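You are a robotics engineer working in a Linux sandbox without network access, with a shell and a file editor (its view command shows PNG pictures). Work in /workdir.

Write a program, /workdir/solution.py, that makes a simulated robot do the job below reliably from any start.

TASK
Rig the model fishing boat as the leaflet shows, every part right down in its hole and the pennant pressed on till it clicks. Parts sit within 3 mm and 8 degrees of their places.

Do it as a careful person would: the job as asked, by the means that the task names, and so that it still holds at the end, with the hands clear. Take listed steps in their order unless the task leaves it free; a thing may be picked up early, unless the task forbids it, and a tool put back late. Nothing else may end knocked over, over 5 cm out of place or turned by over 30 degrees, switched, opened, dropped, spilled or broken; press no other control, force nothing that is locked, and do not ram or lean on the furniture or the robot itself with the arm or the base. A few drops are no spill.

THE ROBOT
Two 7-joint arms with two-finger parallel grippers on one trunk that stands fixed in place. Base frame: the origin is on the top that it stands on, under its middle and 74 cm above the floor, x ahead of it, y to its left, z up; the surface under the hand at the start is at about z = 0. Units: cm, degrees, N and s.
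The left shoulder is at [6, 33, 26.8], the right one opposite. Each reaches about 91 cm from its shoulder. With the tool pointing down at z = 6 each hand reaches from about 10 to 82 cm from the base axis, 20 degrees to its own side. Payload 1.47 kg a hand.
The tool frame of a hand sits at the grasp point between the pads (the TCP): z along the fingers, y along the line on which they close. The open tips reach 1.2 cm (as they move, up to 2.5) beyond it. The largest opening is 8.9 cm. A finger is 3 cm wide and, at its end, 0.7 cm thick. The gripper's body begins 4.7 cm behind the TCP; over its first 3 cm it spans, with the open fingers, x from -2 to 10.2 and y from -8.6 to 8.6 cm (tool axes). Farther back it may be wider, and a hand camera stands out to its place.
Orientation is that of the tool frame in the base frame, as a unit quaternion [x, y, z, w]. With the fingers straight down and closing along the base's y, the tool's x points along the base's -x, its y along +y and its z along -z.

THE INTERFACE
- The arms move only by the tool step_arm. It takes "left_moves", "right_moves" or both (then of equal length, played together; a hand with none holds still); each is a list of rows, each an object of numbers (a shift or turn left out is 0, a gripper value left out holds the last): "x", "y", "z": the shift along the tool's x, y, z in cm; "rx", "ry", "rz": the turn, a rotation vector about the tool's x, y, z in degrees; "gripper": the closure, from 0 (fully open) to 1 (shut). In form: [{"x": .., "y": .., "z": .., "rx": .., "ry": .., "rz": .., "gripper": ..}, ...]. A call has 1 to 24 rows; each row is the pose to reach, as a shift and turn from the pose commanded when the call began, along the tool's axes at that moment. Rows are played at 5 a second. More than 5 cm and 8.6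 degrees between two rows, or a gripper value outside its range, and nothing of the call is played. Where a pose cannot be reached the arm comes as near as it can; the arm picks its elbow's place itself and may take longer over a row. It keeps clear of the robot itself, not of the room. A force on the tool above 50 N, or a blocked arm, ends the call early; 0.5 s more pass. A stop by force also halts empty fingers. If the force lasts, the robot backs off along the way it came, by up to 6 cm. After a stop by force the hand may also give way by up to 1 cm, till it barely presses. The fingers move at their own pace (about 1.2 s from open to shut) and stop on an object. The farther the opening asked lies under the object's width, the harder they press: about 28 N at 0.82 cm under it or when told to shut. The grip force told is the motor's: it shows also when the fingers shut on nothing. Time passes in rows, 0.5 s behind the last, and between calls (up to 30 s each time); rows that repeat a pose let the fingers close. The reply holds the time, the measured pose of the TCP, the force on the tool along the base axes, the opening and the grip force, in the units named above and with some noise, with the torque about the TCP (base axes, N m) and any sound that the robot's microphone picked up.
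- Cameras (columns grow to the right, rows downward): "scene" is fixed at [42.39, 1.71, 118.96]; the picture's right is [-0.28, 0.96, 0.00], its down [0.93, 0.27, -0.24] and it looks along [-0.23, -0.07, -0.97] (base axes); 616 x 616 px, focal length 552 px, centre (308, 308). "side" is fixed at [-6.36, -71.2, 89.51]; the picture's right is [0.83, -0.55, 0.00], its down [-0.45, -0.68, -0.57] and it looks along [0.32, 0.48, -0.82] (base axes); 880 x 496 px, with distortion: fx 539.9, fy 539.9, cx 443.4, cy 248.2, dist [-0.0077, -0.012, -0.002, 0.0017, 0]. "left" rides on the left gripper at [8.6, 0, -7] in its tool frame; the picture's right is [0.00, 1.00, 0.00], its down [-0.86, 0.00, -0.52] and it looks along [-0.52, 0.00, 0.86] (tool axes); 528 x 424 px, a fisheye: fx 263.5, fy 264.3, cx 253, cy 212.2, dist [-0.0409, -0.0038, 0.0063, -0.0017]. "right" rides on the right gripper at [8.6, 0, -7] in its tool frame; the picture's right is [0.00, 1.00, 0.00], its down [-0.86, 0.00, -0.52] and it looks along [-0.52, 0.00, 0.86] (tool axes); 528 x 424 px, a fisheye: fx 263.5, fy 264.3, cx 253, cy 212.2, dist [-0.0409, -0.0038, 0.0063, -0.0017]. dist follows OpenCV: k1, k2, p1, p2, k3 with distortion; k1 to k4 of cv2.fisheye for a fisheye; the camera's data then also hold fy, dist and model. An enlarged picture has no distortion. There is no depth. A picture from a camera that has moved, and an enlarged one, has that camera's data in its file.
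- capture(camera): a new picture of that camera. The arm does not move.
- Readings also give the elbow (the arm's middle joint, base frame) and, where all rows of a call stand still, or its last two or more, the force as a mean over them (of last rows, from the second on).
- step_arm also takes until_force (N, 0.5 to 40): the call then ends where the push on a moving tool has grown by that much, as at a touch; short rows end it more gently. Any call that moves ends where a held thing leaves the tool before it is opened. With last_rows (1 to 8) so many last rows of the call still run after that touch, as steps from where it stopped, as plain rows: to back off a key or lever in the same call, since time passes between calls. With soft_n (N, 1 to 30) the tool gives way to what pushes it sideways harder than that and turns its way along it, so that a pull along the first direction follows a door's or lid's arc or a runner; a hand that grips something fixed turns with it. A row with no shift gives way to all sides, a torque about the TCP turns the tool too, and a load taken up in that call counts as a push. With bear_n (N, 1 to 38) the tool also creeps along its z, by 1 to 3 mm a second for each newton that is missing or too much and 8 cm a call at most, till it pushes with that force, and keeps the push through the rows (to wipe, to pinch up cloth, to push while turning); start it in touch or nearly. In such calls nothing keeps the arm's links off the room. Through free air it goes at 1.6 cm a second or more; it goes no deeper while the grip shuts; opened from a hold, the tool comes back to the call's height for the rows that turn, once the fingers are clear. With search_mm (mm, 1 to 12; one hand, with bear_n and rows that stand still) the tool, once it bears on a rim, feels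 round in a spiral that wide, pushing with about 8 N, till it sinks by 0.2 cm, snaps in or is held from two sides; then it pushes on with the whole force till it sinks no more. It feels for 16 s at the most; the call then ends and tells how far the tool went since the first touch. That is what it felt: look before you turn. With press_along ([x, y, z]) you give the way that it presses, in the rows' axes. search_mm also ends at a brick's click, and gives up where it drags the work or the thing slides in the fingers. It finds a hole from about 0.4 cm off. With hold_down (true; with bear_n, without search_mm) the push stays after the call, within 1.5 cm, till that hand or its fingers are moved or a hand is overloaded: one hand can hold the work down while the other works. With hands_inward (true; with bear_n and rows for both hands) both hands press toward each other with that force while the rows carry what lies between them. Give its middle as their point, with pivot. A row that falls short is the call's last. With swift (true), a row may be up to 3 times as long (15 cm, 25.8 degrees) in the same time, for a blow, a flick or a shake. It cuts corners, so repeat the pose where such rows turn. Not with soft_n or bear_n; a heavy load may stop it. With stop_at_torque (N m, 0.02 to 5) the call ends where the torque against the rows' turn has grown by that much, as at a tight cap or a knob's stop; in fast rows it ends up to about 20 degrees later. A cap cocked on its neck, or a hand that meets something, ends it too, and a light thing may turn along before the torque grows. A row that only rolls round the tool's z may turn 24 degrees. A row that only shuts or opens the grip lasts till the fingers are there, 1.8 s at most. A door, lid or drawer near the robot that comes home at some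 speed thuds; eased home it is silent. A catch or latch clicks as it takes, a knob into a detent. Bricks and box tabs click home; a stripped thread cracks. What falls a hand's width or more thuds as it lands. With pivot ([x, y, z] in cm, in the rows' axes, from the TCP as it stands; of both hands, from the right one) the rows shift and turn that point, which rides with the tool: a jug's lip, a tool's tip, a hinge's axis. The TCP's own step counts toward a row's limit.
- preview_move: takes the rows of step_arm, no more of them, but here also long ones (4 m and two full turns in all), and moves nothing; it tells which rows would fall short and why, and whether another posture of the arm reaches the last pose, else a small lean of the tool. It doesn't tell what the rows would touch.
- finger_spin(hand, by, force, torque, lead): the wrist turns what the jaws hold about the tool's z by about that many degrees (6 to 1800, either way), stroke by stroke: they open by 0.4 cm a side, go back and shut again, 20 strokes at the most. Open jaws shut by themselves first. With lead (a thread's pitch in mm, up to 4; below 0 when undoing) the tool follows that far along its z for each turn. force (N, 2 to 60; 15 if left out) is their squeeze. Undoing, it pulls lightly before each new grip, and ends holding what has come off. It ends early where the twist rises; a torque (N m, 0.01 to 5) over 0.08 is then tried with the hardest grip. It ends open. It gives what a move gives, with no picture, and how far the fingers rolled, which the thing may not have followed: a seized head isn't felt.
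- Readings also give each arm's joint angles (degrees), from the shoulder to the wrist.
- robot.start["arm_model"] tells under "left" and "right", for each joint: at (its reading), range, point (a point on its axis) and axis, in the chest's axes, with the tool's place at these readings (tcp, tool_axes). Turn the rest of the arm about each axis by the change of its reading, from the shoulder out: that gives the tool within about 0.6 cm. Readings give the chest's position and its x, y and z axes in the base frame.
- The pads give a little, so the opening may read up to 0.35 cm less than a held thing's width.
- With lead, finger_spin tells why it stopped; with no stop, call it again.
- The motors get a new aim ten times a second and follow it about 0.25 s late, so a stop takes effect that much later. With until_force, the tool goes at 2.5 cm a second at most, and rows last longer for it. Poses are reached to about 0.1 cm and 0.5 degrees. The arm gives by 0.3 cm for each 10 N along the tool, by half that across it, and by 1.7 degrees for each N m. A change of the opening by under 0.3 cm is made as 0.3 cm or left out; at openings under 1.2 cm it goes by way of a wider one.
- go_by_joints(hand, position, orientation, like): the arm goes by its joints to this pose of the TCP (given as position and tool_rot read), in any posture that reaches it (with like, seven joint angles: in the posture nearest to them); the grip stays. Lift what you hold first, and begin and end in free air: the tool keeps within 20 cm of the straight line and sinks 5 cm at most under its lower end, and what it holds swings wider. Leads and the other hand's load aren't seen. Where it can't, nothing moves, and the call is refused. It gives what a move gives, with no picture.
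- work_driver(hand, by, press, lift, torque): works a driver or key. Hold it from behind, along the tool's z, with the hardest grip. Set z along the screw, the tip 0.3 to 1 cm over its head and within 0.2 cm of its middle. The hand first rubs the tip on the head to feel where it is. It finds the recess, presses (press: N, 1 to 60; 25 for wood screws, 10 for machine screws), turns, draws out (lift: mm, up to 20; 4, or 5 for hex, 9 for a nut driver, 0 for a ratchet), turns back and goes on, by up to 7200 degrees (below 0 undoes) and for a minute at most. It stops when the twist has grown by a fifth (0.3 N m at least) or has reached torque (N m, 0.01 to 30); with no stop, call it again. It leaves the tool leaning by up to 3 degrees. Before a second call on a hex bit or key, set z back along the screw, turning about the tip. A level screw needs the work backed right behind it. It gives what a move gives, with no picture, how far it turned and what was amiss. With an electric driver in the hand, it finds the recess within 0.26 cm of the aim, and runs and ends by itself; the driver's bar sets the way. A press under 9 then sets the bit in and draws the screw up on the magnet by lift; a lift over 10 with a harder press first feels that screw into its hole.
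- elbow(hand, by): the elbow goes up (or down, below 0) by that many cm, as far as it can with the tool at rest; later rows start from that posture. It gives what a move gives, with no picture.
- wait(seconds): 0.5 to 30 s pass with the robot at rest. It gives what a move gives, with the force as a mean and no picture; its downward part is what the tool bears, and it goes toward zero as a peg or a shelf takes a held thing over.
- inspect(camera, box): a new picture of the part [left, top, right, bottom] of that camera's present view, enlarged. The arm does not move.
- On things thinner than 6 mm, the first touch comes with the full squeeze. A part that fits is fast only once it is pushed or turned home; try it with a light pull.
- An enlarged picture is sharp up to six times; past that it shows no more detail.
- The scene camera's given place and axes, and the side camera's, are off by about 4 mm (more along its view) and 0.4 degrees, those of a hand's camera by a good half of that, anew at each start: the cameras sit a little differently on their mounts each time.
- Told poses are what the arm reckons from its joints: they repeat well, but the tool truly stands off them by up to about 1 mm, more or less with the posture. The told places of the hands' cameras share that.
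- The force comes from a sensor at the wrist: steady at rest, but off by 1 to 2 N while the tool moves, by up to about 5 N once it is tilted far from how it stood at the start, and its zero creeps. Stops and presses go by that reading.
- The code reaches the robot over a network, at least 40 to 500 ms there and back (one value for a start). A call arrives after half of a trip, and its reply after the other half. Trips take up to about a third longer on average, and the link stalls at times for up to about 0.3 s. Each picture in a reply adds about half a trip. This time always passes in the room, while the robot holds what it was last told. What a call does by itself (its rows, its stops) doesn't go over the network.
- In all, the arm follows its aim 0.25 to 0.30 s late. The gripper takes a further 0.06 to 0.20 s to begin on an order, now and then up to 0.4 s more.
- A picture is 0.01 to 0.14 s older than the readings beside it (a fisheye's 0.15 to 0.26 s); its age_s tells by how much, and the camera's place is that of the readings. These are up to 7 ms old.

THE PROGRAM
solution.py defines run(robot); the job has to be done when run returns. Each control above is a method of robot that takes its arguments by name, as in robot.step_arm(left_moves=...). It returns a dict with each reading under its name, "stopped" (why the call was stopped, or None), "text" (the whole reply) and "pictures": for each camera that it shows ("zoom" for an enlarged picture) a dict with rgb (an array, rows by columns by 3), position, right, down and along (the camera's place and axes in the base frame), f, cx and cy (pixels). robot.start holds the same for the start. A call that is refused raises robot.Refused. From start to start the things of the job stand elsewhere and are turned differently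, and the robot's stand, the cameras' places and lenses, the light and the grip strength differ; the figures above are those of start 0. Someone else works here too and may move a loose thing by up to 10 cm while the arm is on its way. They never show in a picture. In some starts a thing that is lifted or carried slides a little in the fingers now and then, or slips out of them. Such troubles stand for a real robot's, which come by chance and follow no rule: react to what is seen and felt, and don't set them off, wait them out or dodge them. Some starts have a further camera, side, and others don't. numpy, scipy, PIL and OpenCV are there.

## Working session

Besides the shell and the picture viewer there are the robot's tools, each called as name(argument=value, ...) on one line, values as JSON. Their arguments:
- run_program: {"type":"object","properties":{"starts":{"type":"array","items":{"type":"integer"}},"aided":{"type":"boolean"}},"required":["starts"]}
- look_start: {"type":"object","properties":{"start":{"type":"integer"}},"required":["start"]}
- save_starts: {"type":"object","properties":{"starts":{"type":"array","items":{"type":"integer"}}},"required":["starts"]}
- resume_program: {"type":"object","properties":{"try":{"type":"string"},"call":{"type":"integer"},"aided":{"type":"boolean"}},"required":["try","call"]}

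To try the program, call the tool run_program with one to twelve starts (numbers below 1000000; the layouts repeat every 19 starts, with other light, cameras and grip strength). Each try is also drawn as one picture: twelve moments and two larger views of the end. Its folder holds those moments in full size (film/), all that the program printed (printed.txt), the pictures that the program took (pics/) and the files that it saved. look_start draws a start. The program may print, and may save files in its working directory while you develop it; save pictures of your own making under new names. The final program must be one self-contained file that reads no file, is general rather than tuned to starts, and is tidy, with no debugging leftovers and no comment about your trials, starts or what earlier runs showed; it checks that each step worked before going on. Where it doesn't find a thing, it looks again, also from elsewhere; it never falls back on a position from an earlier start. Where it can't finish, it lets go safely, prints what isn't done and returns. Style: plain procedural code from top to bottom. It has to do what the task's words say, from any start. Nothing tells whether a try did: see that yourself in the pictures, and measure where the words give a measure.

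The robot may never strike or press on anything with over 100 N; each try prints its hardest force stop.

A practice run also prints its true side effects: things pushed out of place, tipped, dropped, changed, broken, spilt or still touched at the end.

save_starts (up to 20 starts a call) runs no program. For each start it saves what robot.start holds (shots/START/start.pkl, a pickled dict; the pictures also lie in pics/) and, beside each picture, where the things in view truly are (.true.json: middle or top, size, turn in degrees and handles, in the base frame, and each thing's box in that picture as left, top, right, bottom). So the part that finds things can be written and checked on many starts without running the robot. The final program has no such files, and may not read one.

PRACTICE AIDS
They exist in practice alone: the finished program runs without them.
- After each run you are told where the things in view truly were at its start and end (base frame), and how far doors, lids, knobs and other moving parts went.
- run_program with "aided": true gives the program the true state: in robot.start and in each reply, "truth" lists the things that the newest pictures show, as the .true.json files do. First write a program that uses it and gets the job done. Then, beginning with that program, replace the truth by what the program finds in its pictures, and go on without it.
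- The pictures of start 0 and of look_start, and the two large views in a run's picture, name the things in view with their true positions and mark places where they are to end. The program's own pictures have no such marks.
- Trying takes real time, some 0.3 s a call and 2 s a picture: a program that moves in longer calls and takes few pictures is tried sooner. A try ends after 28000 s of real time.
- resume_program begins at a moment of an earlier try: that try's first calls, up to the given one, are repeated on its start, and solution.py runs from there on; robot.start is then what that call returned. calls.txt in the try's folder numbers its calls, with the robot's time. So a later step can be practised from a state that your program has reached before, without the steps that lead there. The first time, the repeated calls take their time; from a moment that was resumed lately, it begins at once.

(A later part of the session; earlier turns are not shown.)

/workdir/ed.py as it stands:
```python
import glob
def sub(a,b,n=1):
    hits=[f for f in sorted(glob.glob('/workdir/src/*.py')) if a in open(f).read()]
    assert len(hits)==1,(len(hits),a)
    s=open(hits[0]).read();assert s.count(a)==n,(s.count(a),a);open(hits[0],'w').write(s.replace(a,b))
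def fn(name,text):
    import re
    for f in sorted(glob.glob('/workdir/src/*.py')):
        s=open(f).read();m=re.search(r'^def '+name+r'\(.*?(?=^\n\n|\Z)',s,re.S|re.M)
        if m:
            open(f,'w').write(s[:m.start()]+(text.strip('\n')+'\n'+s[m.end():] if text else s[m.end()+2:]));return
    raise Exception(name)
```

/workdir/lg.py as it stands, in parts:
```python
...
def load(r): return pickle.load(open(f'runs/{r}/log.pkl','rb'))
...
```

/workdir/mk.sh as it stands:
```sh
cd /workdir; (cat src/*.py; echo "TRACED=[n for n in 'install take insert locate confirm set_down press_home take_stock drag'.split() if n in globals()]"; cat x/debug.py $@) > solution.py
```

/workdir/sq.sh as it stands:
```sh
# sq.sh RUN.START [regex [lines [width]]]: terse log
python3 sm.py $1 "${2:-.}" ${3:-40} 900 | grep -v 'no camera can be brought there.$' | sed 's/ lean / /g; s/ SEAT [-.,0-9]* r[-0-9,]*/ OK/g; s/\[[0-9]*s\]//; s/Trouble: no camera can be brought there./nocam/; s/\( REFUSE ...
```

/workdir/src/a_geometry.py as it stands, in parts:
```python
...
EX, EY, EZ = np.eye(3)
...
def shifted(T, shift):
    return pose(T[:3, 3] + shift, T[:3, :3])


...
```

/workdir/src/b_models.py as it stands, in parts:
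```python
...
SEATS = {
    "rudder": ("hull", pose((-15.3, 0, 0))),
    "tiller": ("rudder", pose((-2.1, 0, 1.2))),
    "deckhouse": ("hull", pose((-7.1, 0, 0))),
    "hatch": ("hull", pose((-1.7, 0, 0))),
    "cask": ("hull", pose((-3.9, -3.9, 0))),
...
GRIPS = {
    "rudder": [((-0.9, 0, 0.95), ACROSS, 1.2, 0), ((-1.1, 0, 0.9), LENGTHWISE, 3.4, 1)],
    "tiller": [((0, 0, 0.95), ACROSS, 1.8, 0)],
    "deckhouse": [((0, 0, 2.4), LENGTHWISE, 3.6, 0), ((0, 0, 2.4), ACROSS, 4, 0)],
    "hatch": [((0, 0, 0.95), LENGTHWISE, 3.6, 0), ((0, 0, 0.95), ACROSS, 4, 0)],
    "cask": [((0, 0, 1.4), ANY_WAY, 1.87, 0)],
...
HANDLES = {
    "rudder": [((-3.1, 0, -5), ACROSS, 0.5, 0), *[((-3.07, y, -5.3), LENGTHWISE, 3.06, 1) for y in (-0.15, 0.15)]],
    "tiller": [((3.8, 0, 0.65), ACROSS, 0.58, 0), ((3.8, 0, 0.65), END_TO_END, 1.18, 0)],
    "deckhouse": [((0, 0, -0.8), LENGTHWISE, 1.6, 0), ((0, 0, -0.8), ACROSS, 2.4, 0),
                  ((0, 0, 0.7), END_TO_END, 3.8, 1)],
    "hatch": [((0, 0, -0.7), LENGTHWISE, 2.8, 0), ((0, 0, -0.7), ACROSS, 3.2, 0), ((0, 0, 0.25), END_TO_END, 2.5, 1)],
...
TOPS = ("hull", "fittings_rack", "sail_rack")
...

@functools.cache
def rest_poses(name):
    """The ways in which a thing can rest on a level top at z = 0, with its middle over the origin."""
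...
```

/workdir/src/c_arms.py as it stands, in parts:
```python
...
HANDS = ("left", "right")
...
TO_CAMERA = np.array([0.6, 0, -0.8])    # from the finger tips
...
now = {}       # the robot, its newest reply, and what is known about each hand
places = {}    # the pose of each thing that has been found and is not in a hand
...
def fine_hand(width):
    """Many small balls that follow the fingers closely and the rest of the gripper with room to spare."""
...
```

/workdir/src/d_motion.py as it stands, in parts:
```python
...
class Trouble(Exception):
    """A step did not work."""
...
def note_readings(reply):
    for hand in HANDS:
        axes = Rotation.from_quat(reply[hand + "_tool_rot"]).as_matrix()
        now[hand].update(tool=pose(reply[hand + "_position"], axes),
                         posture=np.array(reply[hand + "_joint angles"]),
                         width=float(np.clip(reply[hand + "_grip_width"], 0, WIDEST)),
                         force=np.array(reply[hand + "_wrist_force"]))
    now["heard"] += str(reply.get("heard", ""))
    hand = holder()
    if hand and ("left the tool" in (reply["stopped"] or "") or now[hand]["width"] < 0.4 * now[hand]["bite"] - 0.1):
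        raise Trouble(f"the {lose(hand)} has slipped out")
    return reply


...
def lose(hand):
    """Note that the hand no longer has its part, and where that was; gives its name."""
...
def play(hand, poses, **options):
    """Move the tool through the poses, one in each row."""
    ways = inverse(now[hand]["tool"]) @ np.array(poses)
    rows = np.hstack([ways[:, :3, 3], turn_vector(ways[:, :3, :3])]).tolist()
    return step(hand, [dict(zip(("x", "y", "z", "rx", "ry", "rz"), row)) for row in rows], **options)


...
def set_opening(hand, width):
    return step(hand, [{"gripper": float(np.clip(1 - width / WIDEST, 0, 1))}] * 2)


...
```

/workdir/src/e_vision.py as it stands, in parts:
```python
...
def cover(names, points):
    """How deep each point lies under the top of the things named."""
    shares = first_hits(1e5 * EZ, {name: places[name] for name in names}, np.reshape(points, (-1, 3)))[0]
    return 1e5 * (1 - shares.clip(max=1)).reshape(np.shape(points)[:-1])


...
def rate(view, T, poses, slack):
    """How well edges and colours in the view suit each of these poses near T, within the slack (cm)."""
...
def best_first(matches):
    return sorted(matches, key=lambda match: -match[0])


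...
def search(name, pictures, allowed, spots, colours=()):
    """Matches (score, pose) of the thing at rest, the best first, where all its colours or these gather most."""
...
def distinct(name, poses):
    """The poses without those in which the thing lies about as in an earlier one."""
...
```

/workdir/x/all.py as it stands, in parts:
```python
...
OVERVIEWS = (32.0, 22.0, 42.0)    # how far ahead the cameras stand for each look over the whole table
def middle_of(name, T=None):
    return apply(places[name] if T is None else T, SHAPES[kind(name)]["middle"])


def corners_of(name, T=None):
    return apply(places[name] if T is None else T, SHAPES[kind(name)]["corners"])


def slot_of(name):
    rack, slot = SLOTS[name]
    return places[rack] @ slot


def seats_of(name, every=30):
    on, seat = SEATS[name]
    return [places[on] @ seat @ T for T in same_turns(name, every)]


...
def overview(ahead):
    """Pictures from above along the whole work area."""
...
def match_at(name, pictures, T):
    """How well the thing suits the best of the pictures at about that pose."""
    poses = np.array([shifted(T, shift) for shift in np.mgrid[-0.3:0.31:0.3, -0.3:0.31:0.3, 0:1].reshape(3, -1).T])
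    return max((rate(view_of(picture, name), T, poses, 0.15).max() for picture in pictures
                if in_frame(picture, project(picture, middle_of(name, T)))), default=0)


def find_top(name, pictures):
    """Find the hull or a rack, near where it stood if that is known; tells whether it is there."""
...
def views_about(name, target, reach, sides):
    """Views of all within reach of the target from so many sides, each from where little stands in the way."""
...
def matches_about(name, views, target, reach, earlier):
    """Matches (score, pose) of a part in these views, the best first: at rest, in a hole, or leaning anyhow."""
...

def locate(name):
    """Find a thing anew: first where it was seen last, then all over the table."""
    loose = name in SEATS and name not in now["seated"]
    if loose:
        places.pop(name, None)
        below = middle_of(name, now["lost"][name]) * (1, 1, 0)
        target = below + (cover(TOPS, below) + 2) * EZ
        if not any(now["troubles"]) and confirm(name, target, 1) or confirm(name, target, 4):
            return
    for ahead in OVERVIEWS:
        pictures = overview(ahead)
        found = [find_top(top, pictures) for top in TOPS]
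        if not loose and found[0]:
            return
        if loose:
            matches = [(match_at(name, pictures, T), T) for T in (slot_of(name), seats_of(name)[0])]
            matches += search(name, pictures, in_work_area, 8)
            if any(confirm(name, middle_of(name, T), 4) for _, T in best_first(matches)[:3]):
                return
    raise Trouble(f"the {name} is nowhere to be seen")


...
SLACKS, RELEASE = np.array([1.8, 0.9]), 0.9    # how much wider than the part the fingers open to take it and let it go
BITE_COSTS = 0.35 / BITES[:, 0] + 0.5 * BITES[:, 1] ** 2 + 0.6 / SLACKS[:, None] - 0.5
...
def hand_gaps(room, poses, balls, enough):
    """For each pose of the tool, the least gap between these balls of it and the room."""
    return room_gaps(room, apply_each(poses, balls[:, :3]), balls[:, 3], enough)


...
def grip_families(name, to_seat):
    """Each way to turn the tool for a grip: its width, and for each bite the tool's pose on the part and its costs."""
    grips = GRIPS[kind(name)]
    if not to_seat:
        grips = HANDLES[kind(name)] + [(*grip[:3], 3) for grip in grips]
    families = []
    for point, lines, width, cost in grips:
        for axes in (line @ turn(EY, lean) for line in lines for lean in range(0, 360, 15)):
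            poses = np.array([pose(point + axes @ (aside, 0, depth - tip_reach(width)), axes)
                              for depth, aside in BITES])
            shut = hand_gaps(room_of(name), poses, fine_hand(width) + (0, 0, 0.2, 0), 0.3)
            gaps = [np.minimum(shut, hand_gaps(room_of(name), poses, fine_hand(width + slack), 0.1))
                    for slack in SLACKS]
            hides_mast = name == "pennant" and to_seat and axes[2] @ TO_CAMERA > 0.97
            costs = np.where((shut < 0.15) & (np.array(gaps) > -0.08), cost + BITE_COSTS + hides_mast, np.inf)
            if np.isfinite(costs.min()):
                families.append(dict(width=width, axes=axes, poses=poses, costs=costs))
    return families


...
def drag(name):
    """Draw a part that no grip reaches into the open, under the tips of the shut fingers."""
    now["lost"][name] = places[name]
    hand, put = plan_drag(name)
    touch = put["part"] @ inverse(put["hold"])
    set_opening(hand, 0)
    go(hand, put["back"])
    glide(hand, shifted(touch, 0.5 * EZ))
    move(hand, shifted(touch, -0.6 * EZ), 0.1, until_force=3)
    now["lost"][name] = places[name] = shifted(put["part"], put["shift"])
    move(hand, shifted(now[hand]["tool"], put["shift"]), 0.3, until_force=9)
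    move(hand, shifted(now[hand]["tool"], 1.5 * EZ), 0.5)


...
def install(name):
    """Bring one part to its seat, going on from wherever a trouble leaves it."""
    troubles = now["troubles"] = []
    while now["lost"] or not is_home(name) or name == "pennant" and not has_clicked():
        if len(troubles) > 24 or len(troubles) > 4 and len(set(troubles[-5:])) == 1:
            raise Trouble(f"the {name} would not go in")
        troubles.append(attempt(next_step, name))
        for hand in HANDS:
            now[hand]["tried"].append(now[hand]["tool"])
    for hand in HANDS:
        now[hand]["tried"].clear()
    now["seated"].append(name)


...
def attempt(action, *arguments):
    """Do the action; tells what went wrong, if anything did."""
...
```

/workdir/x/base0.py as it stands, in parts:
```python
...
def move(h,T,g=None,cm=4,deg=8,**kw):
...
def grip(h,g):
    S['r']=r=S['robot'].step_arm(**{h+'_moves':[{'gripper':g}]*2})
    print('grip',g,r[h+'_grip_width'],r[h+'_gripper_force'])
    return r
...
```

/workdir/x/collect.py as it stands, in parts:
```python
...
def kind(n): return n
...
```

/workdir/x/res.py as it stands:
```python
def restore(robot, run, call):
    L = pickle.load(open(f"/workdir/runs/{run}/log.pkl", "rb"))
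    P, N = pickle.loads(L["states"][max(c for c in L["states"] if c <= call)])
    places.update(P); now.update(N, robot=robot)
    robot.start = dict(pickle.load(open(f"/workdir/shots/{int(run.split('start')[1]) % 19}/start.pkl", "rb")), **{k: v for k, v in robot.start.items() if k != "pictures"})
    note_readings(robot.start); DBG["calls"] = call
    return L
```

```bash
cd /workdir && ls runs/034_start*/log.pkl; sh sq.sh 34.8 . 60 200 | sed 's/#[0-9]*!heard: thud[^ ]*//g' | awk 'NR<50'; sh sq.sh 34.7 . 60 170 | grep -v "^#" | sed 's/#[0-9]*!heard: thud[^ ]*//g'
```

```text
runs/034_start7/log.pkl
#26 rudder  [right 3.1  45 45 w 1.2]
 #41 ! rudder is DROPPED -0.1. M28(4 1.2 29,30,1 u0.1) [left 7.5  3 - w 3.06] [right 2.0 PASS 1 0 w 1.2] <-.08,.05,1.23> 46:hul.00 <-.02,-.02,.00> 49:hul.00 53:hul.00 OK
#108 tiller  [right 1.4  0 1 w 1.8] 57:til.45
 #118 ! tiller is not where it should be. M89(4 1.1 38,-17,3 u1.0) [right 1.5  1 1 w 1.8]
 #161 ! tiller is DROPPED 0.8. M123(4 1.0 -1,19,1 u-0.0) [right 6.7  7 - w 1.18] [left 2.7 PASS 30 31 w 1.8] <.05,-.06,-.21> OK
#238 deckhouse  [left 1.1  15 15 w 3.6] 
 #254 ! deckhouse is DROPPED 0.6. M163(4 1.0 7,5,2 u0.1) drag M189(4 1.1 7,5,2 u0.1) drag M213(4 1.1 8,4,2 u0.1) drag M232(4 1.1 8,4,2 u0.1) drag M252(4 1.1 7,4,2 u0.1) drag
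 #445 Trouble: FAILED deckhouse
#448 hatch  [right 1.5  15 15 w 4]
 #464 ! hatch is DROPPED 0.4. M290(4 1.1 28,15,9 u1.0) [right 1.1  0 0 w 3.6] <-.04,.04,.03> OK
#506 cask  [left 4.2  15 - w 0.8] 305:cas.47
 #519 ! cask is not where it should be. M319(4 1.2 47,11,2 u1.0) [right 1.0  15 15 w 1.87] 
 #553 ! cask is DROPPED 0.0. M342(4 1.2 37,13,1 u-0.1) [left 5.6  22 - w 1.87] REF [right 3.1 PASS 15 0 w 1.87] <-.10,.08,.03> OK
#613 windlass  [right 0.9  15 15 w 3]
 #629 ! windlass is DROPPED 1.1. M394(4 1.1 23,14,9 u-0.1) [right 4.8  4 - w 2] [left 1.0 PASS 0 0 w 3] <.07,.01,.96> <-.02,-.02,-.09> 411:win.56 OK
#700 mizzen  [left 0.8  13 15 w 0.7]  
 #715 ! mizzen is DROPPED 1.3. M436(4w 0.3 9,12,4 u0.1 e87.2/7) M449(4w 0.3 39,76,5 u1.0 e135.5/79) M460(4w 0.2 13,5,10 u0.5 e91.3/34) M471(4w 0.2 45,-12,32 u0.7 e122.0/45) M482(4w 0.1 32,-16,1 u-0.1 
 #878 ! mizzen is nowhere to be seen. M556(4w 0.3 8,12,4 u0.1 e86.9/6) M585(4 0.3 29,-21,0 u-0.0 e86.1/0) M610(4w 0.2 39,76,4 u-0.0 e134.5/1) REF M622(4w 0.2 46,4,29 u0.7 e121.9/46) M656(4 0.6 41,49,1
 #1014 Trouble: no hand reaches the mizzen. M669(4w 0.2 50,68,22 u1.0 e145.0/83) M681(4w 0.2 38,-12,0 u-0.0 e91.5/0) M692(4w 0.2 30,-14,1 u-0.2 e87.6/8) M705(4w 0.3 8,71,16 u0.7 e130.0/43) M716(4w 0.1
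 #1178 ! mizzen is nowhere to be seen. M788(4w 0.2 49,69,22 u1.0 e145.6/76) M802(4w 0.2 2,1,6 u0.1 e83.4/5) M814(4w 0.3 38,-12,0 u-0.0 e91.4/0) M825(4w 0.0 20,-41,30 u-0.1 e111.7/4) M857(4 0.6 43,-17,
 #1366 ! mizzen is nowhere to be seen. M928(4w 0.2 47,69,22 u1.0 e144.3/77) M939(4w 0.2 28,-20,0 u-0.2 e85.9/8) M952(4w 0.3 5,73,15 u0.3 e129.7/17) M965(4w 0.2 33,41,28 u0.9 e128.1/62) M979(4w 0.3 49,
 #1520 ! mizzen is nowhere to be seen. M1051(4w 0.3 52,68,21 u0.6 e145.2/42) M1064(4w 0.3 49,72,10 u0.3 e139.5/22) M1077(4w 0.2 48,76,4 u-0.0 e138.5/1) M1088(4w 0.0 21,-30,29 u0.3 e109.4/17) M1101(4w 
 #1692 ! mizzen is nowhere to be seen. M1175(4w 0.3 50,68,19 u0.7 e143.2/47) M1186(4w 0.2 30,-20,0 u-0.2 e86.9/8) M1199(4w 0.3 39,78,6 u0.0 e137.1/5) M1212(4w 0.2 35,72,11 u-0.1 e134.5/4) M1247(4 0.5 
 #1825 ! mizzen is not where it should be. M1306(4w 0.2 31,42,33 u0.8 e131.8/51) M1340(4 0.6 36,-20,0 u-0.0 e90.2/0) drag
 #1876 Trouble: no hand reaches the mizzen. M1351(4w 0.3 47,-3,30 u0.5 e122.0/35) M1378(4w 0.3 41,77,5 u0.2 e136.7/15) M1389(4w 0.1 44,-8,31 u0.7 e120.7/43) M1402(4w 0.2 11,75,4 u0.2 e125.4/12) M1434(
 #2023 ! mizzen is nowhere to be seen. M1505(4w 0.3 34,-12,0 u-0.0 e89.0/0) M1516(4w 0.2 40,-12,31 u0.5 e118.6/33) M1527(4w 0.3 32,-13,1 u-0.1 e88.7/2) M1540(4w 0.3 22,47,30 u0.7 e128.4/44) M1553(4w 0
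 #2174 ! mizzen is nowhere to be seen. M1614(4w 0.2 46,-9,32 u0.1 e122.1/9) M1627(4w 0.3 52,74,5 u0.9 e139.7/71) M1651(4w 0.1 31,-19,1 u-0.0 e87.6/0) M1664(4w 0.3 39,74,17 u0.2 e141.2/12) M1675(4w 0.0
 #2314 ! mizzen is nowhere to be seen. M1753(4w 0.3 47,-5,29 u0.5 e121.3/31) M1766(4w 0.3 51,76,4 u-0.0 e139.8/1) M1777(4w 0.2 38,-24,29 u0.7 e115.5/44) M1788(4w 0.0 14,-42,31 u-0.8 e110.4/54) M1801(4
 #2470 ! mizzen is nowhere to be seen. M1891(4w 0.3 38,-18,31 u0.6 e117.4/40)
 #2489 Traceback (most recent call last):
 #2489   File "solution.py", line 2155, in run
 #2489     try: _run(_Spy(robot))
 #2489          ~~~~^^^^^^^^^^^^^
 #2489   File "solution.py", line 2087, in run
 #2489     attempt(rig)
 #2489     ~~~~~~~^^^^^
 #2489   File "solution.py", line 2189, in attempt
 #2489     return _attempt(g)
 #2489   File "solution.py", line 2054, in attempt
 #2489     action(*arguments)
 #2489     ~~~~~~^^^^^^^^^^^^
 #2489   File "solution.py", line 2185, in g
 #2489     try: action(*a)
 #2489          ~~~~~~^^^^
 #2489   File "solution.py", line 2082, in rig
 #2489     install(name)
 #2489     ~~~~~~~^^^^^^
 #2489   File "solution.py", line 2208, in install
 #2489     try: _inst(name)
 #38 Trouble: it found no way there; nothing moved. REF <-.06,.07,1.42> <-.06,-.01,-.10> OK
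 #78 ! tiller is DROPPED 1.0. M67(4 1.1 37,20,10 u0.9) [left 0.8  22 2 w 1.8] <-.07,.02,.02> OK
 #137 ! deckhouse is DROPPED 1.2. M102(4 1.2 30,16,10 u0.1) [right 2.1  25 60 w 3.6] <-.05,.04,.94> <-.01,.03,.01> OK
 #218 ! hatch is DROPPED 0.8. M154(4 1.1 52,-6,1 u1.0) [left 2.5  3 0 w 4] <.04,.01,-.10> OK
 #284 ! cask is DROPPED -0.0. M191(4 1.1 20,-14,1 u0.1) [left 6.1  8 - w 1.87] set_down M208(4 1.1 38,-2,1 u0.1) [right 4.0  69 15 w 1.87] <-.02,.04,.10> 217:cas.58 OK
 #399 ! windlass is DROPPED 0.7. M251(4 1.1 20,0,2 u1.0) [right 1.6  15 15 w 1.2] <.05,-.07,-.10> OK
 #456 ! mizzen is DROPPED 0.0. M307(4 1.1 21,43,5 u0.9) [left 1.2  16 15 w 0.67] <-.09,.12,-.01> OK
 #517 ! mainsail is DROPPED 1.2. M365(4 1.2 20,19,5 u-0.0) drag M404(4 1.2 19,20,4 u-0.0) [right 9.4  17 - w 1.7] [left 0.9 PASS 15 15 w 0.87] <-.03,.11,.00> OK
 #629 ! jib is DROPPED 0.1. M470(4 1.2 29,49,3 u-0.1) [left 4.4  3 - w 2] [right 1.1 PASS 45 0 w 0.2] <-.05,-.04,.05> OK
 #708 ! pole 1 is DROPPED 0.0. M532(4 0.8 29,48,3 u-0.0) [left 6.2  1 - w 0.77] [right 1.7 PASS 15 15 w 0.72] <.03,-.01,1.82> <.00,.07,.05> OK
 #794 ! pole 2 is DROPPED 0.3. M586(4 1.1 48,40,0 u-0.0) [left 4.9  1 - w 0.77] [right 0.9 PASS 15 30 w 0.72] 591:pol.37
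 #829 ! pole 2 is not where it should be. [right 0.9 PASS 15 30 w 0.72] <.05,.12,-.05> OK
 #890 ! pennant is DROPPED 0.0. M646(4 1.1 28,-27,3 u-0.0) [left 6.2  9 - w 1.95] set_down M678(4 1.2 38,-2,0 u-0.0) [right 5.9  6 - w 1.95] [left 1.5 PASS 19 - w 0.16] [
 #1011 Trouble: FAILED pennant
 #1014 Not done: pennant.
 #1014 END 4100s cpu 674
```

```bash
cd /workdir && for s in 3 8 11 7; do grep -A12 "^> drag" runs/034_start$s/printed.txt | grep "step" | grep "until_force': [39]" | head -8 | cut -c1-130; echo; done; grep -B3 -A1 "fit332 " runs/034_start3/printed.txt | cut -c1-150; grep -B3 -A1 "fit57 " runs/034_start8/printed.txt | cut -c1-150
```

```text
  #81 t182 step r [0.28, 21.48, 3.96] F[-0.2, 0.7, 0.6] w0.0 {'until_force': 3} stopped in row 11 (right hand): FORCE 
  #82 t188 step r [-4.67, 16.49, 3.96] F[0.4, 0.7, 0.0] w0.0 {'until_force': 9}  
  #127 t307 step r [0.72, 20.37, 3.62] F[0.1, 0.5, 0.1] w0.0 {'until_force': 3} stopped in row 11 (right hand): FORCE 
  #128 t313 step r [-4.53, 15.0, 3.65] F[-0.3, 0.7, 0.0] w0.0 {'until_force': 9}  
  #253 t641 step l [14.02, -25.58, 3.64] F[-1.2, -1.3, 0.4] w0.0 {'until_force': 3} stopped in row 13 (left hand): FORCE 
  #254 t648 step l [13.99, -17.48, 3.56] F[-0.9, -1.2, -0.4] w0.0 {'until_force': 9}  
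  #358 t918 step l [14.89, -26.8, 3.81] F[-0.4, 0.0, -0.3] w0.0 {'until_force': 3}  ["left hand out of reach, approached as far as
  #359 t923 step l [14.89, -19.82, 3.83] F[-0.5, 0.2, -0.4] w0.0 {'until_force': 9}  

  #293 t707 step l [8.16, 4.38, 6.44] F[-1.4, 0.2, -0.4] w0.0 {'until_force': 3} stopped in row 10 (left hand): FORCE 
  #294 t713 step l [16.28, -3.7, 6.38] F[-1.1, 0.2, -0.5] w0.0 {'until_force': 9}  
  #333 t843 step l [8.75, 5.69, 6.11] F[0.4, -0.2, 0.9] w0.0 {'until_force': 3} stopped in row 3 (left hand): FORCE 
  #334 t848 step l [16.86, -2.48, 6.02] F[0.3, -0.5, 0.1] w0.0 {'until_force': 9}  
  #366 t954 step l [9.08, 5.31, 6.09] F[0.7, 0.0, 0.8] w0.0 {'until_force': 3} stopped in row 4 (left hand): FORCE 
  #367 t959 step l [17.19, -2.91, 6.06] F[0.4, -0.1, -0.5] w0.0 {'until_force': 9}  
  #404 t1088 step l [8.45, 3.7, 6.44] F[-0.5, 0.0, 0.1] w0.0 {'until_force': 3} stopped in row 10 (left hand): FORCE 
  #405 t1093 step l [16.57, -4.34, 6.44] F[-0.7, 0.2, -0.2] w0.0 {'until_force': 9}  

  #211 t575 step l [31.47, -8.37, 4.23] F[-0.6, 0.1, 0.3] w0.0 {'until_force': 3} stopped in row 11 (left hand): FORCE 
  #212 t580 step l [26.36, -10.51, 4.2] F[-0.5, 0.5, -0.5] w0.0 {'until_force': 9}  

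  #541 t1451 step r [19.74, 14.71, 10.81] F[-0.4, -0.2, 0.4] w0.0 {'until_force': 3}  
  #542 t1457 step r [19.71, 22.75, 10.8] F[-0.5, -0.7, -0.6] w0.0 {'until_force': 9}  

  #652 t1675 go_b l [26.55, -28.66, 9.96] F[-1.5, -0.5, 0.0] w3.6   
  fit331 tiller p[137] sup 0.91 d [0.17 0.03 0.07] r [ 0. -0. -0.]
  #654 t1678 step l [26.61, -28.71, 5.49] F[-1.0, -0.1, 0.0] w3.6 {'until_force': 6}  
  fit332 tiller p[137, 138] sup 0.48 d [0.17 0.03 0.06] r [ 0. -0. -0.]
Trouble: the tiller is not where it should be.
  #116 t242 go_b r [28.02, -10.79, 10.01] F[0.1, 0.6, -0.3] w3.6   
  fit56 tiller p[39] sup 0.85 d [0.08 0.01 0.  ] r [ 0.  -0.  -0.1]
  #118 t246 step r [28.29, -10.74, 5.51] F[0.4, 0.1, -0.6] w3.6 {'until_force': 6}  
  fit57 tiller p[39, 40] sup 0.45 d [0.08 0.02 0.01] r [-0.   0.  -0.1]
Trouble: the tiller is not where it should be.
```

```bash
cd /workdir && cat x/res.py; cat > /tmp/e.py <<'EOF'
from ed import *
sub('''    move(hand, shifted(now[hand]["tool"], put["shift"]), 0.3, until_force=9)
''','''    pressing = shifted(now[hand]["tool"], -0.25 * EZ)
    play(hand, np.linspace(pressing, shifted(pressing, put["shift"]), 24), until_force=12)
''')
sub("if len(troubles) > 24 or len(troubles) > 4 and len(set(troubles[-5:])) == 1:","if len(troubles) > 30 or any(troubles[-1:]) and troubles[-5:] == troubles[-1:] * 5:")
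sub('''        raise Trouble(f"the {lose(hand)} has slipped out")
''','''        name = lose(hand)
        set_opening(hand, now[hand]["bite"] + RELEASE)
        raise Trouble(f"the {name} has slipped out")
''')
sub('''        grips = HANDLES[kind(name)] + [(*grip[:3], 3) for grip in grips]
    families = []
''','''        grips = HANDLES[kind(name)] + grips
    families = []
''')
sub('''    grips = GRIPS[kind(name)]
    if not to_seat:
        grips = HANDLES[kind(name)] + grips
    families = []
    for point, lines, width, cost in grips:
''','''    families = []
    for point, lines, width, cost in GRIPS[name] + ([] if to_seat else HANDLES[name]):
''')
sub('''            hides_mast = name == "pennant" and to_seat and axes[2] @ TO_CAMERA > 0.97
            costs = np.where((shut < 0.15) & (np.array(gaps) > -0.08), cost + BITE_COSTS + hides_mast, np.inf)
''','''            hides_mast = name == "pennant" and axes[2] @ TO_CAMERA > 0.97
            costs = cost + BITE_COSTS + (hides_mast if to_seat else hindrance(name, poses, width))
            costs[(shut >= 0.15) | (np.array(gaps) <= -0.08)] = np.inf
''')
sub('''@functools.cache
def grip_families(''','''def hindrance(name, poses, width):
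    """For each pose of the tool on a part, how much it is in the way of a hand that takes the part from above."""
    way = dict(tree=cKDTree(GRIPS[name][-1][0] + np.outer(np.arange(0, 6, 0.5), EZ)), floor=-np.inf)
    return 1.6 * (1.9 - hand_gaps(way, poses, np.vstack([fine_hand(width), fine_hand(0)]), 1.9).clip(0))


@functools.cache
def grip_families(''')
fn("confirm",'''
def study(name, target, sides):
    """The best match (score, pose) of a part about the target, seen from so many sides, first widely, then closely."""
    poses = []
    for reach in (13, 1.5):
        views = views_about(name, target, reach, sides)
        poses = distinct(name, [T for _, T in matches_about(name, views, target, reach, poses[:4])])
        score = np.sort([rate(view, poses[0], poses[0][None], 0.05)[0] for view in views])[-2:].mean() if poses else 0
        if score < 0.4:
            return 0, None
        target = middle_of(name, poses[0])
    corners = corners_of(name, poses[0])
    sunk = np.maximum(cover(TOPS, corners), -corners[:, 2]).max()
    return score, shifted(poses[0], sunk * (sunk < 0.5) * EZ)


def sightings(name):
    """Matches (score, pose) of a loose part, one look after another: where it was last, then all over the table."""
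    below = middle_of(name, now["lost"][name]) * (1, 1, 0)
    for sides in (4,) if any(now["troubles"]) else (1, 4):
        yield study(name, below + (cover(TOPS, below) + 2) * EZ, sides)
    for ahead in OVERVIEWS:
        pictures = overview(ahead)
        for top in TOPS:
            find_top(top, pictures)
        matches = [(match_at(name, pictures, T), T) for T in (slot_of(name), seats_of(name)[0])]
        for _, T in best_first(matches + search(name, pictures, in_work_area, 8))[:3]:
            with contextlib.suppress(OutOfReach):
                yield study(name, middle_of(name, T), 4)
''')
fn("locate",'''
def locate(name):
    """Find the boat or a loose part anew; the longer nothing better shows, the poorer a match will do."""
    if name == "hull" or name in now["seated"]:
        if any(find_top("hull", overview(ahead)) for ahead in OVERVIEWS):
            return
    else:
        places.pop(name, None)
        best = 0, None
        for looks, match in enumerate(sightings(name)):
            best = best_first([best, match])[0]
            if best[0] > 0.87 - 0.02 * looks:
                places[name] = best[1]
                return
    raise Trouble(f"the {name} is nowhere to be seen")
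''')
EOF
PYTHONPATH=. python3 /tmp/e.py; sed -i "s/locate confirm/locate/" mk.sh; (python3 x/tl.py "['rudder','tiller','deckhouse','hatch','cask']" > v/o1.txt 2>&1 & python3 x/tl.py "['windlass','mizzen','mainsail','jib','pole 1','pennant']" > v/o2.txt 2>&1; wait); cat v/o1.txt v/o2.txt
```

```text
def restore(robot, run, call):
    L = pickle.load(open(f"/workdir/runs/{run}/log.pkl", "rb"))
    P, N = pickle.loads(L["states"][max(c for c in L["states"] if c <= call)])
    places.update(P); now.update(N, robot=robot)
    robot.start = dict(pickle.load(open(f"/workdir/shots/{int(run.split('start')[1]) % 19}/start.pkl", "rb")), **{k: v for k, v in robot.start.items() if k != "pictures"})
    note_readings(robot.start); DBG["calls"] = call
    return L
rudder [-0.  -1.   0.1]  [l 7.4 3 w3.06] [r 1.9 0/0 w1.2] ok 3s
rudder [-0.   1.   0.1]  [l 7.1 3 w3.06] [r 1.8 0/0 w1.2] ok 2s
rudder [-0.9 -0.   0.3]  [l 4.0 11 w0.5] [r 1.6 15/0 w1.2] ok 2s
rudder [ 1.  -0.  -0.3]  [l 3.8 3 w0.5] [r 1.5 15/0 w1.2] ok 2s
tiller [-0. -0.  1.]  [l 1.1 1/0 w1.8] ok 0s
tiller [-0. -0. -1.]  [l 4.9 1 w0.58] [r 2.9 75/15 w1.8] ok 3s
tiller [-0.1  1.   0. ]  [l 6.6 7 w1.18] [r 2.5 30/30 w1.8] ok 2s
tiller [-0.1 -1.   0. ]  [l 6.6 7 w1.18] [r 2.5 17/30 w1.8] ok 3s
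tiller [ 1. -0.  0.]  [l 3.8 15 w1.18] [r 0.9 15/15 w1.8] ok 2s
deckhouse [-0. -0. -1.]  [l 4.0 0 w1.6] [r 2.6 30/60 w4] ok 4s
deckhouse [-1.  -0.   0.1]  [l 3.0 25/60 w4] ok 0s
deckhouse [-0.   1.   0.1]  [l 2.4 25/60 w3.6] ok 0s
deckhouse [-0.8  0.   0.6]  [l 1.3 39/15 w4] ok 0s
deckhouse [-0.   0.8  0.6]  [l 1.1 9/45 w3.6] ok 0s
deckhouse [0. 0. 1.]  [l 0.5 15/15 w3.6] ok 0s
hatch [-0. -0. -1.]  [l 5.5 0 w2.8] [r 4.4 75/15 w4] ok 6s
hatch [0. 0. 1.]  [l 1.2 0/0 w4] ok 0s
hatch [ 0.9 -0.   0.4]  [l 3.1 22/45 w4] ok 0s
hatch [ 1. -0.  0.]  [l 5.9 0 w3.2] [r 3.0 45/0 w4] ok 7s
hatch [-0.   0.9  0.4]  [l 7.0 8 w3.6] down1.0 [l 1.1 0/0 w4] ok 2s
hatch [-0.  1.  0.]  [l 5.8 0 w2.8] [r 4.6 0/45 w4] ok 8s
cask [-0. -1.  0.]  [l 5.5 75/15 w1.87] ok 8s
cask [-0. -0. -1.]  [l 4.4 0 w0.8] [r 3.9 76/15 w1.87] ok 29s
cask [0. 0. 1.]  [l 0.8 15/15 w1.87] ok 2s
windlass [ 1.  -0.  -0.1]  [l 5.5 4 w2] [r 1.9 15/15 w1.2] ok 3s
windlass [-0. -0. -1.]  [l 4.5 0 w2] [r 3.1 30/60 w3] ok 3s
windlass [0. 0. 1.]  [l 0.8 15/15 w3] ok 0s
windlass [-0.  -0.8  0.6]  [l 1.7 55/0 w1.2] ok 0s
windlass [-0.  -1.  -0.2]  [l 4.7 11 w0.7] [r 1.9 15/15 w1.2] ok 2s
mizzen [ 0.  1. -0.]  [l 4.9 3 w0.77] [r 1.1 47/15 w0.7] ok 8s
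mizzen [ 0. -1. -0.]  [l 4.8 3 w0.77] [r 1.3 47/15 w0.7] ok 2s
mainsail [ 0. -1. -0.]  [l 4.4 3 w0.97] [r 0.9 15/30 w0.88] ok 11s
mainsail [ 0.  1. -0.]  [l 4.5 3 w0.97] [r 0.9 45/0 w0.88] ok 3s
jib [-0.1  1.  -0.1]  [l 4.5 6 w2] [r 1.8 0/0 w0.2] ok 5s
jib [-0.1 -1.  -0.1]  [l 4.2 6 w2] [r 2.7 60/0 w0.2] ok 3s
pole 1 [-0. -1. -0.]  [l 5.3 1 w0.77] [r 1.0 15/30 w0.72] ok 29s
pennant [ 0.2 -1.   0. ]  [l 9.3 9 w1.95] down0.0 [l 9.3 9 w1.95] [r 1.8 15 w0.16] [l 2.2 0/15 w1.29] ok 15s
pennant [0.2 1.  0. ]  [l 9.3 9 w1.95] down0.0 [l 9.1 6 w1.95] [r 1.9 19 w0.16] [l 1.9 15/15 w1.29] ok 15s
pennant [ 0.3 -0.1  0.9]  [l 0.8 5/15 w1.29] ok 0s
pennant [ 0.3 -0.  -1. ]  [l 7.9 3 w1.29] down-1.0 [l 7.6 3 w1.29] [r 2.2 47 w0.16] [l 1.4 0/0 w1.29] ok 12s
```

```bash
cd /workdir && ls runs/028_start{61,62,70,75}/log.pkl; for s in 61 62 70; do grep -n "slipped" -A3 runs/028_start$s/printed.txt | tail -4 | cut -c1-110; done; cat > x/exp11.py <<'EOF'
# continue a recorded run; CASES come from x/cases.py
def _run(robot):
    def clock(run, call): return float(next(l for l in open(f"/workdir/runs/{run}/printed.txt") if l.startswith(f"  #{call} ")).split()[1][1:])
    run, call, count = min(eval(open("/workdir/x/cases.py").read()), key=lambda c: abs(clock(*c[:2]) - robot.start["clock"]))
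    restore(robot, run, call); now.setdefault("laid", set())
    global next_step
    real, first = next_step, [bool(now["lost"])]
    def next_step(name):
        if first and first.pop(): raise Trouble("resumed")
        real(name)
    for name in [n for n in SEATS if n not in now["seated"]][:count]: attempt(install, name)
    for hand in HANDS * 3: attempt(withdraw, hand)
EOF
python3 - <<'EOF'
import pickle
for s in (61,62,70,75):print(s,[k for k in pickle.load(open(f'/workdir/runs/028_start{s}/log.pkl','rb'))['states'] if k>295][:14])
EOF
sh mk.sh x/res.py x/exp11.py
```

```text
runs/028_start61/log.pkl
runs/028_start62/log.pkl
runs/028_start70/log.pkl
runs/028_start75/log.pkl
401:Trouble: the mainsail has slipped out.
402-> locate mainsail [1153s]
403-> confirm mainsail [1153s]
404-  #310 t634 go_b l [34.42, 38.66, 37.22] F[0.3, -0.1, 0.3] w0.0   
479:Trouble: the pole 1 has slipped out.
480-> locate pole 1 [1574s]
481-> confirm pole 1 [1574s]
482-  #378 t944 go_b l [26.3, 47.72, 34.63] F[-0.1, 0.1, -0.1] w0.0   
488:Trouble: the jib has slipped out.
489-> locate jib [1385s]
490-> confirm jib [1385s]
491-  #363 t756 go_b l [43.36, 37.38, 32.88] F[-1.6, 0.2, 0.0] w0.0   
61 [300, 309, 326, 329, 331, 351, 353, 356, 371, 374, 376, 379, 396, 399]
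62 [302, 310, 333, 343, 367, 376, 377, 392, 394, 397, 416, 419, 421, 437]
70 [316, 325, 328, 350, 360, 362, 366, 370, 374, 378]
75 [297, 302, 315, 326, 339, 346, 368, 377, 409, 419, 443, 455, 480, 491]
```

```bash
cd /workdir && echo '[("028_start61",309,1),("028_start62",377,1),("028_start70",362,1),("028_start75",510,1)]' > x/cases.py
```

```text
(no output)
```

resume_program(try="028_start70", call=362)

```text
start 70: the program ran to its end; ended at 2200 s after 453 calls; force stops 0; side effects: none; picture: runs/035_start70/film.png
truly, at the start (base frame, cm): model boat hull middle [22.8, 21.1, 4.0], turned -179.0 degrees; red mainsail middle [31.3, 61.9, 11.1], turned -52.0 degrees; white jib middle [26.6, 59.0, 8.8], turned -52.0 degrees; yellow mizzen sail middle [24.2, 53.2, 8.2], turned -52.0 degrees; fishing pole middle [14.1, 57.1, 9.8], turned -52.0 degrees; fishing pole middle [18.4, 60.5, 9.8], turned -52.0 degrees; deckhouse middle [46.0, 16.3, 1.9], turned -91.0 degrees; hatch cover middle [18.0, -10.6, 1.2], turned -170.0 degrees; windlass middle [39.9, 10.3, 1.6], turned -143.0 degrees; little cask middle [28.9, 6.7, 1.8], turned 22.0 degrees; rudder middle [20.6, 48.8, 5.1], turned -52.0 degrees; tiller middle [28.4, -2.0, 3.1], turned -92.0 degrees; blue pennant middle [28.2, -9.0, 3.4], turned -92.0 degrees; fittings rack middle [35.3, -5.8, 1.7], turned -92.0 degrees; brown gift bottle middle [39.0, -19.5, 8.3], turned -76.0 degrees; brown gift bottle middle [30.5, -19.5, 8.3], turned -88.0 degrees
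truly, at the end (base frame, cm): model boat hull middle [23.2, 20.5, 4.0], turned 176.0 degrees; red mainsail middle [32.3, 33.7, 4.0], turned -163.0 degrees; white jib middle [9.9, 21.4, 14.4], turned 176.0 degrees; yellow mizzen sail middle [37.8, 19.7, 13.8], turned 176.0 degrees; fishing pole middle [14.1, 57.1, 9.8], turned -52.0 degrees; fishing pole middle [18.4, 60.5, 9.8], turned -51.0 degrees; deckhouse middle [30.3, 20.0, 8.7], turned 176.0 degrees; hatch cover middle [24.9, 20.4, 8.2], turned -4.0 degrees; windlass middle [15.3, 21.0, 8.4], turned -4.0 degrees; little cask middle [27.3, 24.2, 8.6], turned 75.0 degrees; rudder middle [40.4, 19.4, 6.0], turned 176.0 degrees; tiller middle [41.3, 28.4, 0.7], turned -5.0 degrees; blue pennant middle [28.2, -9.0, 3.4], turned -92.0 degrees; short divider middle [35.4, -72.5, 3.6], turned -90.0 degrees; short divider middle [40.0, -72.5, 3.6], turned -90.0 degrees
```

```bash
cd /workdir; d=$(ls -d runs/035*); python3 sm.py $d/printed.txt; grep -A8 "^> drag" $d/printed.txt | cut -c1-120
```

```text
0 jib [609s]
 0 Trouble: resumed. M28(4 0.4 34,-22,0 u-0.1) M93(4 0.6 27,92,0 u-0.2) M123(4 0.5 25,23,11 u0.8) M153(4 0.6 29,29,1 u-0.7) REFUSED REFUSED REFUSED REFUSED REFUSED REFUSED REFUSED REFUSED M182(4 0.5 24,22,10 u0.5) M210(4 0.6 29,32,4 u0.9) M239(4 0.7 28,28,11 u0.9) M316(3 0.6 44,92,0 u-0.1) M397(4 0.6 31,93,0 u-0.1) M464(4 0.7 16
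 #586 ! jib is not where it should be. M531(4 0.6 19,95,2 u0.6) M578(4 1.3 42,62,0 u-0.1) [left 8.7  lean 6 - w 3.17] #641!slip
 #642 ! jib has slipped out. M614(4 1.3 52,34,0 u-0.1) [left 5.0  lean 6 - w 2] set_down M650(4 1.1 38,36,0 u-0.1) [left 5.7  lean 6 - w 2] [right 3.4 PASS lean 15 15 w 0.2] REFUSED #718!short REFUSED #720!short REFUSED #723!short REFUSED #725!short REFUSED #727!short REFUSED #730!short REFUSED #732!short REFUSED #734!short REFU
 #739 ! right arm finds no way. [left 1.6 PASS lean 46 - w 2] [right 1.2 PASS lean 15 - w 0.2] [left 2.1 PASS lean 30 0 w 0.2] <-.04,-.04,-.10> SEAT -.02,.04,-.02 r0,-0,-0
 #815 END 2725s cpu 721
```

```bash
cd /workdir && f=runs/035_start70/printed.txt; head -5 $f | cut -c1-150; grep -n "thud\|PLAN\|MATCH.* 1.5 \|Trouble" $f | cut -c1-170 | head -30; grep "^  #36[0-9]\|CLOSER jib" runs/028_start70/printed.txt | head -8 | cut -c1-170
```

```text
> install jib [609s]
Trouble: resumed.
> locate jib [609s]
  #363 t762 go_b l [49.72, 36.06, 31.95] F[-1.6, -0.2, -0.7] w0.2   
  #365 t764 go_b l [35.05, 39.1, 31.84] F[-1.4, 0.1, -0.5] w0.2   
2:Trouble: resumed.
43:  MATCH28 jib 4 1.5 [0.3 0.5 0.2 0.2] [ 33.8 -21.5   0.3] up-0.1 err None
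126:  MATCH93 jib 4 1.5 [0.7 0.4 0.6 0.5] [26.8 91.7  0.2] up-0.2 err None
164:  MATCH123 jib 4 1.5 [0.2 0.5 0.4 0.3] [24.8 23.3 10.8] up0.8 err None
211:  MATCH153 jib 4 1.5 [0.2 0.2 0.7 0.5] [28.6 28.7  1.2] up-0.7 err None
274:  MATCH182 jib 4 1.5 [0.2 0.1 0.4 0.5] [24.5 22.   9.9] up0.5 err None
310:  MATCH210 jib 4 1.5 [0.2 0.5 0.6 0.4] [29.1 31.8  3.9] up0.9 err None
347:  MATCH239 jib 4 1.5 [ 0.3 -0.2  0.8  0.5] [28.1 28.5 10.6] up0.9 err None
444:  MATCH316 jib 3 1.5 [0.7 0.5 0.5] [43.8 92.   0.3] up-0.1 err None
533:  MATCH397 jib 4 1.5 [0.5 0.7 0.6 0.5] [31.2 93.   0.3] up-0.1 err None
608:  MATCH464 jib 4 1.5 [0.6 0.3 0.8 0.6] [16.4 91.   0.3] up-0.1 err None
609:  PLAN jib left 5.1  lean 6 - w 2 tcp [-0.    2.15 -1.7 ] x [ 0. -0. -1.] to [0, 0, 9] 
611:  #585 t1608 step l [30.53, 68.86, 31.68] F[-0.9, 0.9, -0.1] w3.78   ['heard: thud']
614:Trouble: the jib is not where it should be.
689:  MATCH531 jib 4 1.5 [0.6 0.5 0.5 0.7] [19.  95.1  2.5] up0.6 err None
756:  MATCH578 jib 4 1.5 [1.3 1.3 1.2 1.1] [42.  62.5  0.4] up-0.1 err None
757:  PLAN jib left 8.7  lean 6 - w 3.17 tcp [ 0.6   2.31 -0.2 ] x [1. 0. 0.] to [0, 0, 9] 
767:  #641 t1786 go_b l [47.15, 48.02, 17.54] F[0.0, 2.1, 1.0] w0.0  stopped (left hand): the held thing left the tool ['heard: thud']
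769:Trouble: the jib has slipped out.
812:  MATCH614 jib 4 1.5 [1.2 0.9 1.3 1.3] [52.5 34.1  0.4] up-0.1 err None
813:  PLAN jib left 5.0  lean 6 - w 2 tcp [-0.    2.15 -1.7 ] x [ 0. -0. -1.] to [0, 0, 9] 
871:  MATCH650 jib 4 1.5 [1.1 1.1 0.9 0.9] [37.9 36.   0.4] up-0.1 err None
872:  PLAN jib left 5.7  lean 6 - w 2 tcp [ 0.    2.15 -1.7 ] x [-0. -0.  1.] to [0, 0, 9] 
889:  PLAN jib right 3.4 PASS lean 15 15 w 0.2 tcp [-3.8   0.   11.79] x [-0.97  0.    0.26] to [0, 0, 9] 
927:Trouble: the right arm finds no way.
931:  PLAN jib left 1.6 PASS lean 46 - w 2 tcp [ 0.    1.   -1.45] x [-0.   -0.26  0.97] to [0, 0, 9] 
950:  PLAN jib right 1.2 PASS lean 15 - w 0.2 tcp [ 0.81 -0.    6.82] x [ 0.26 -0.   -0.97] to [0, 0, 9] 
968:  PLAN jib left 2.1 PASS lean 30 0 w 0.2 tcp [-3.3  -0.   11.24] x [ 1. -0. -0.] to [0, 0, 9] 
  #360 t748 step l [25.81, 60.0, 19.78] F[-1.6, 0.3, -0.4] w0.2 {'until_force': 20}  
  #361 t750 go_b l [42.63, 49.58, 33.82] F[-1.5, 0.9, -0.4] w0.2   
  #362 t752 go_b l [40.05, 29.27, 39.84] F[-1.5, -1.1, 2.4] w0.0  stopped (left hand): the held thing left the tool ['heard: thud']
  #363 t756 go_b l [43.36, 37.38, 32.88] F[-1.6, 0.2, 0.0] w0.0   
  CLOSER jib True p149 1.26 [41.62 24.11  0.87] [-0.06  1.   -0.08]
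  CLOSER jib True p150 1.27 [41.62 24.11  0.87] [-0.06  1.   -0.08]
  #367 t770 go_b l [50.9, 27.27, 33.67] F[-1.6, 0.2, 0.1] w0.0   
  CLOSER jib True p152 1.27 [41.54 24.11  0.87] [-0.06  1.   -0.08]
```

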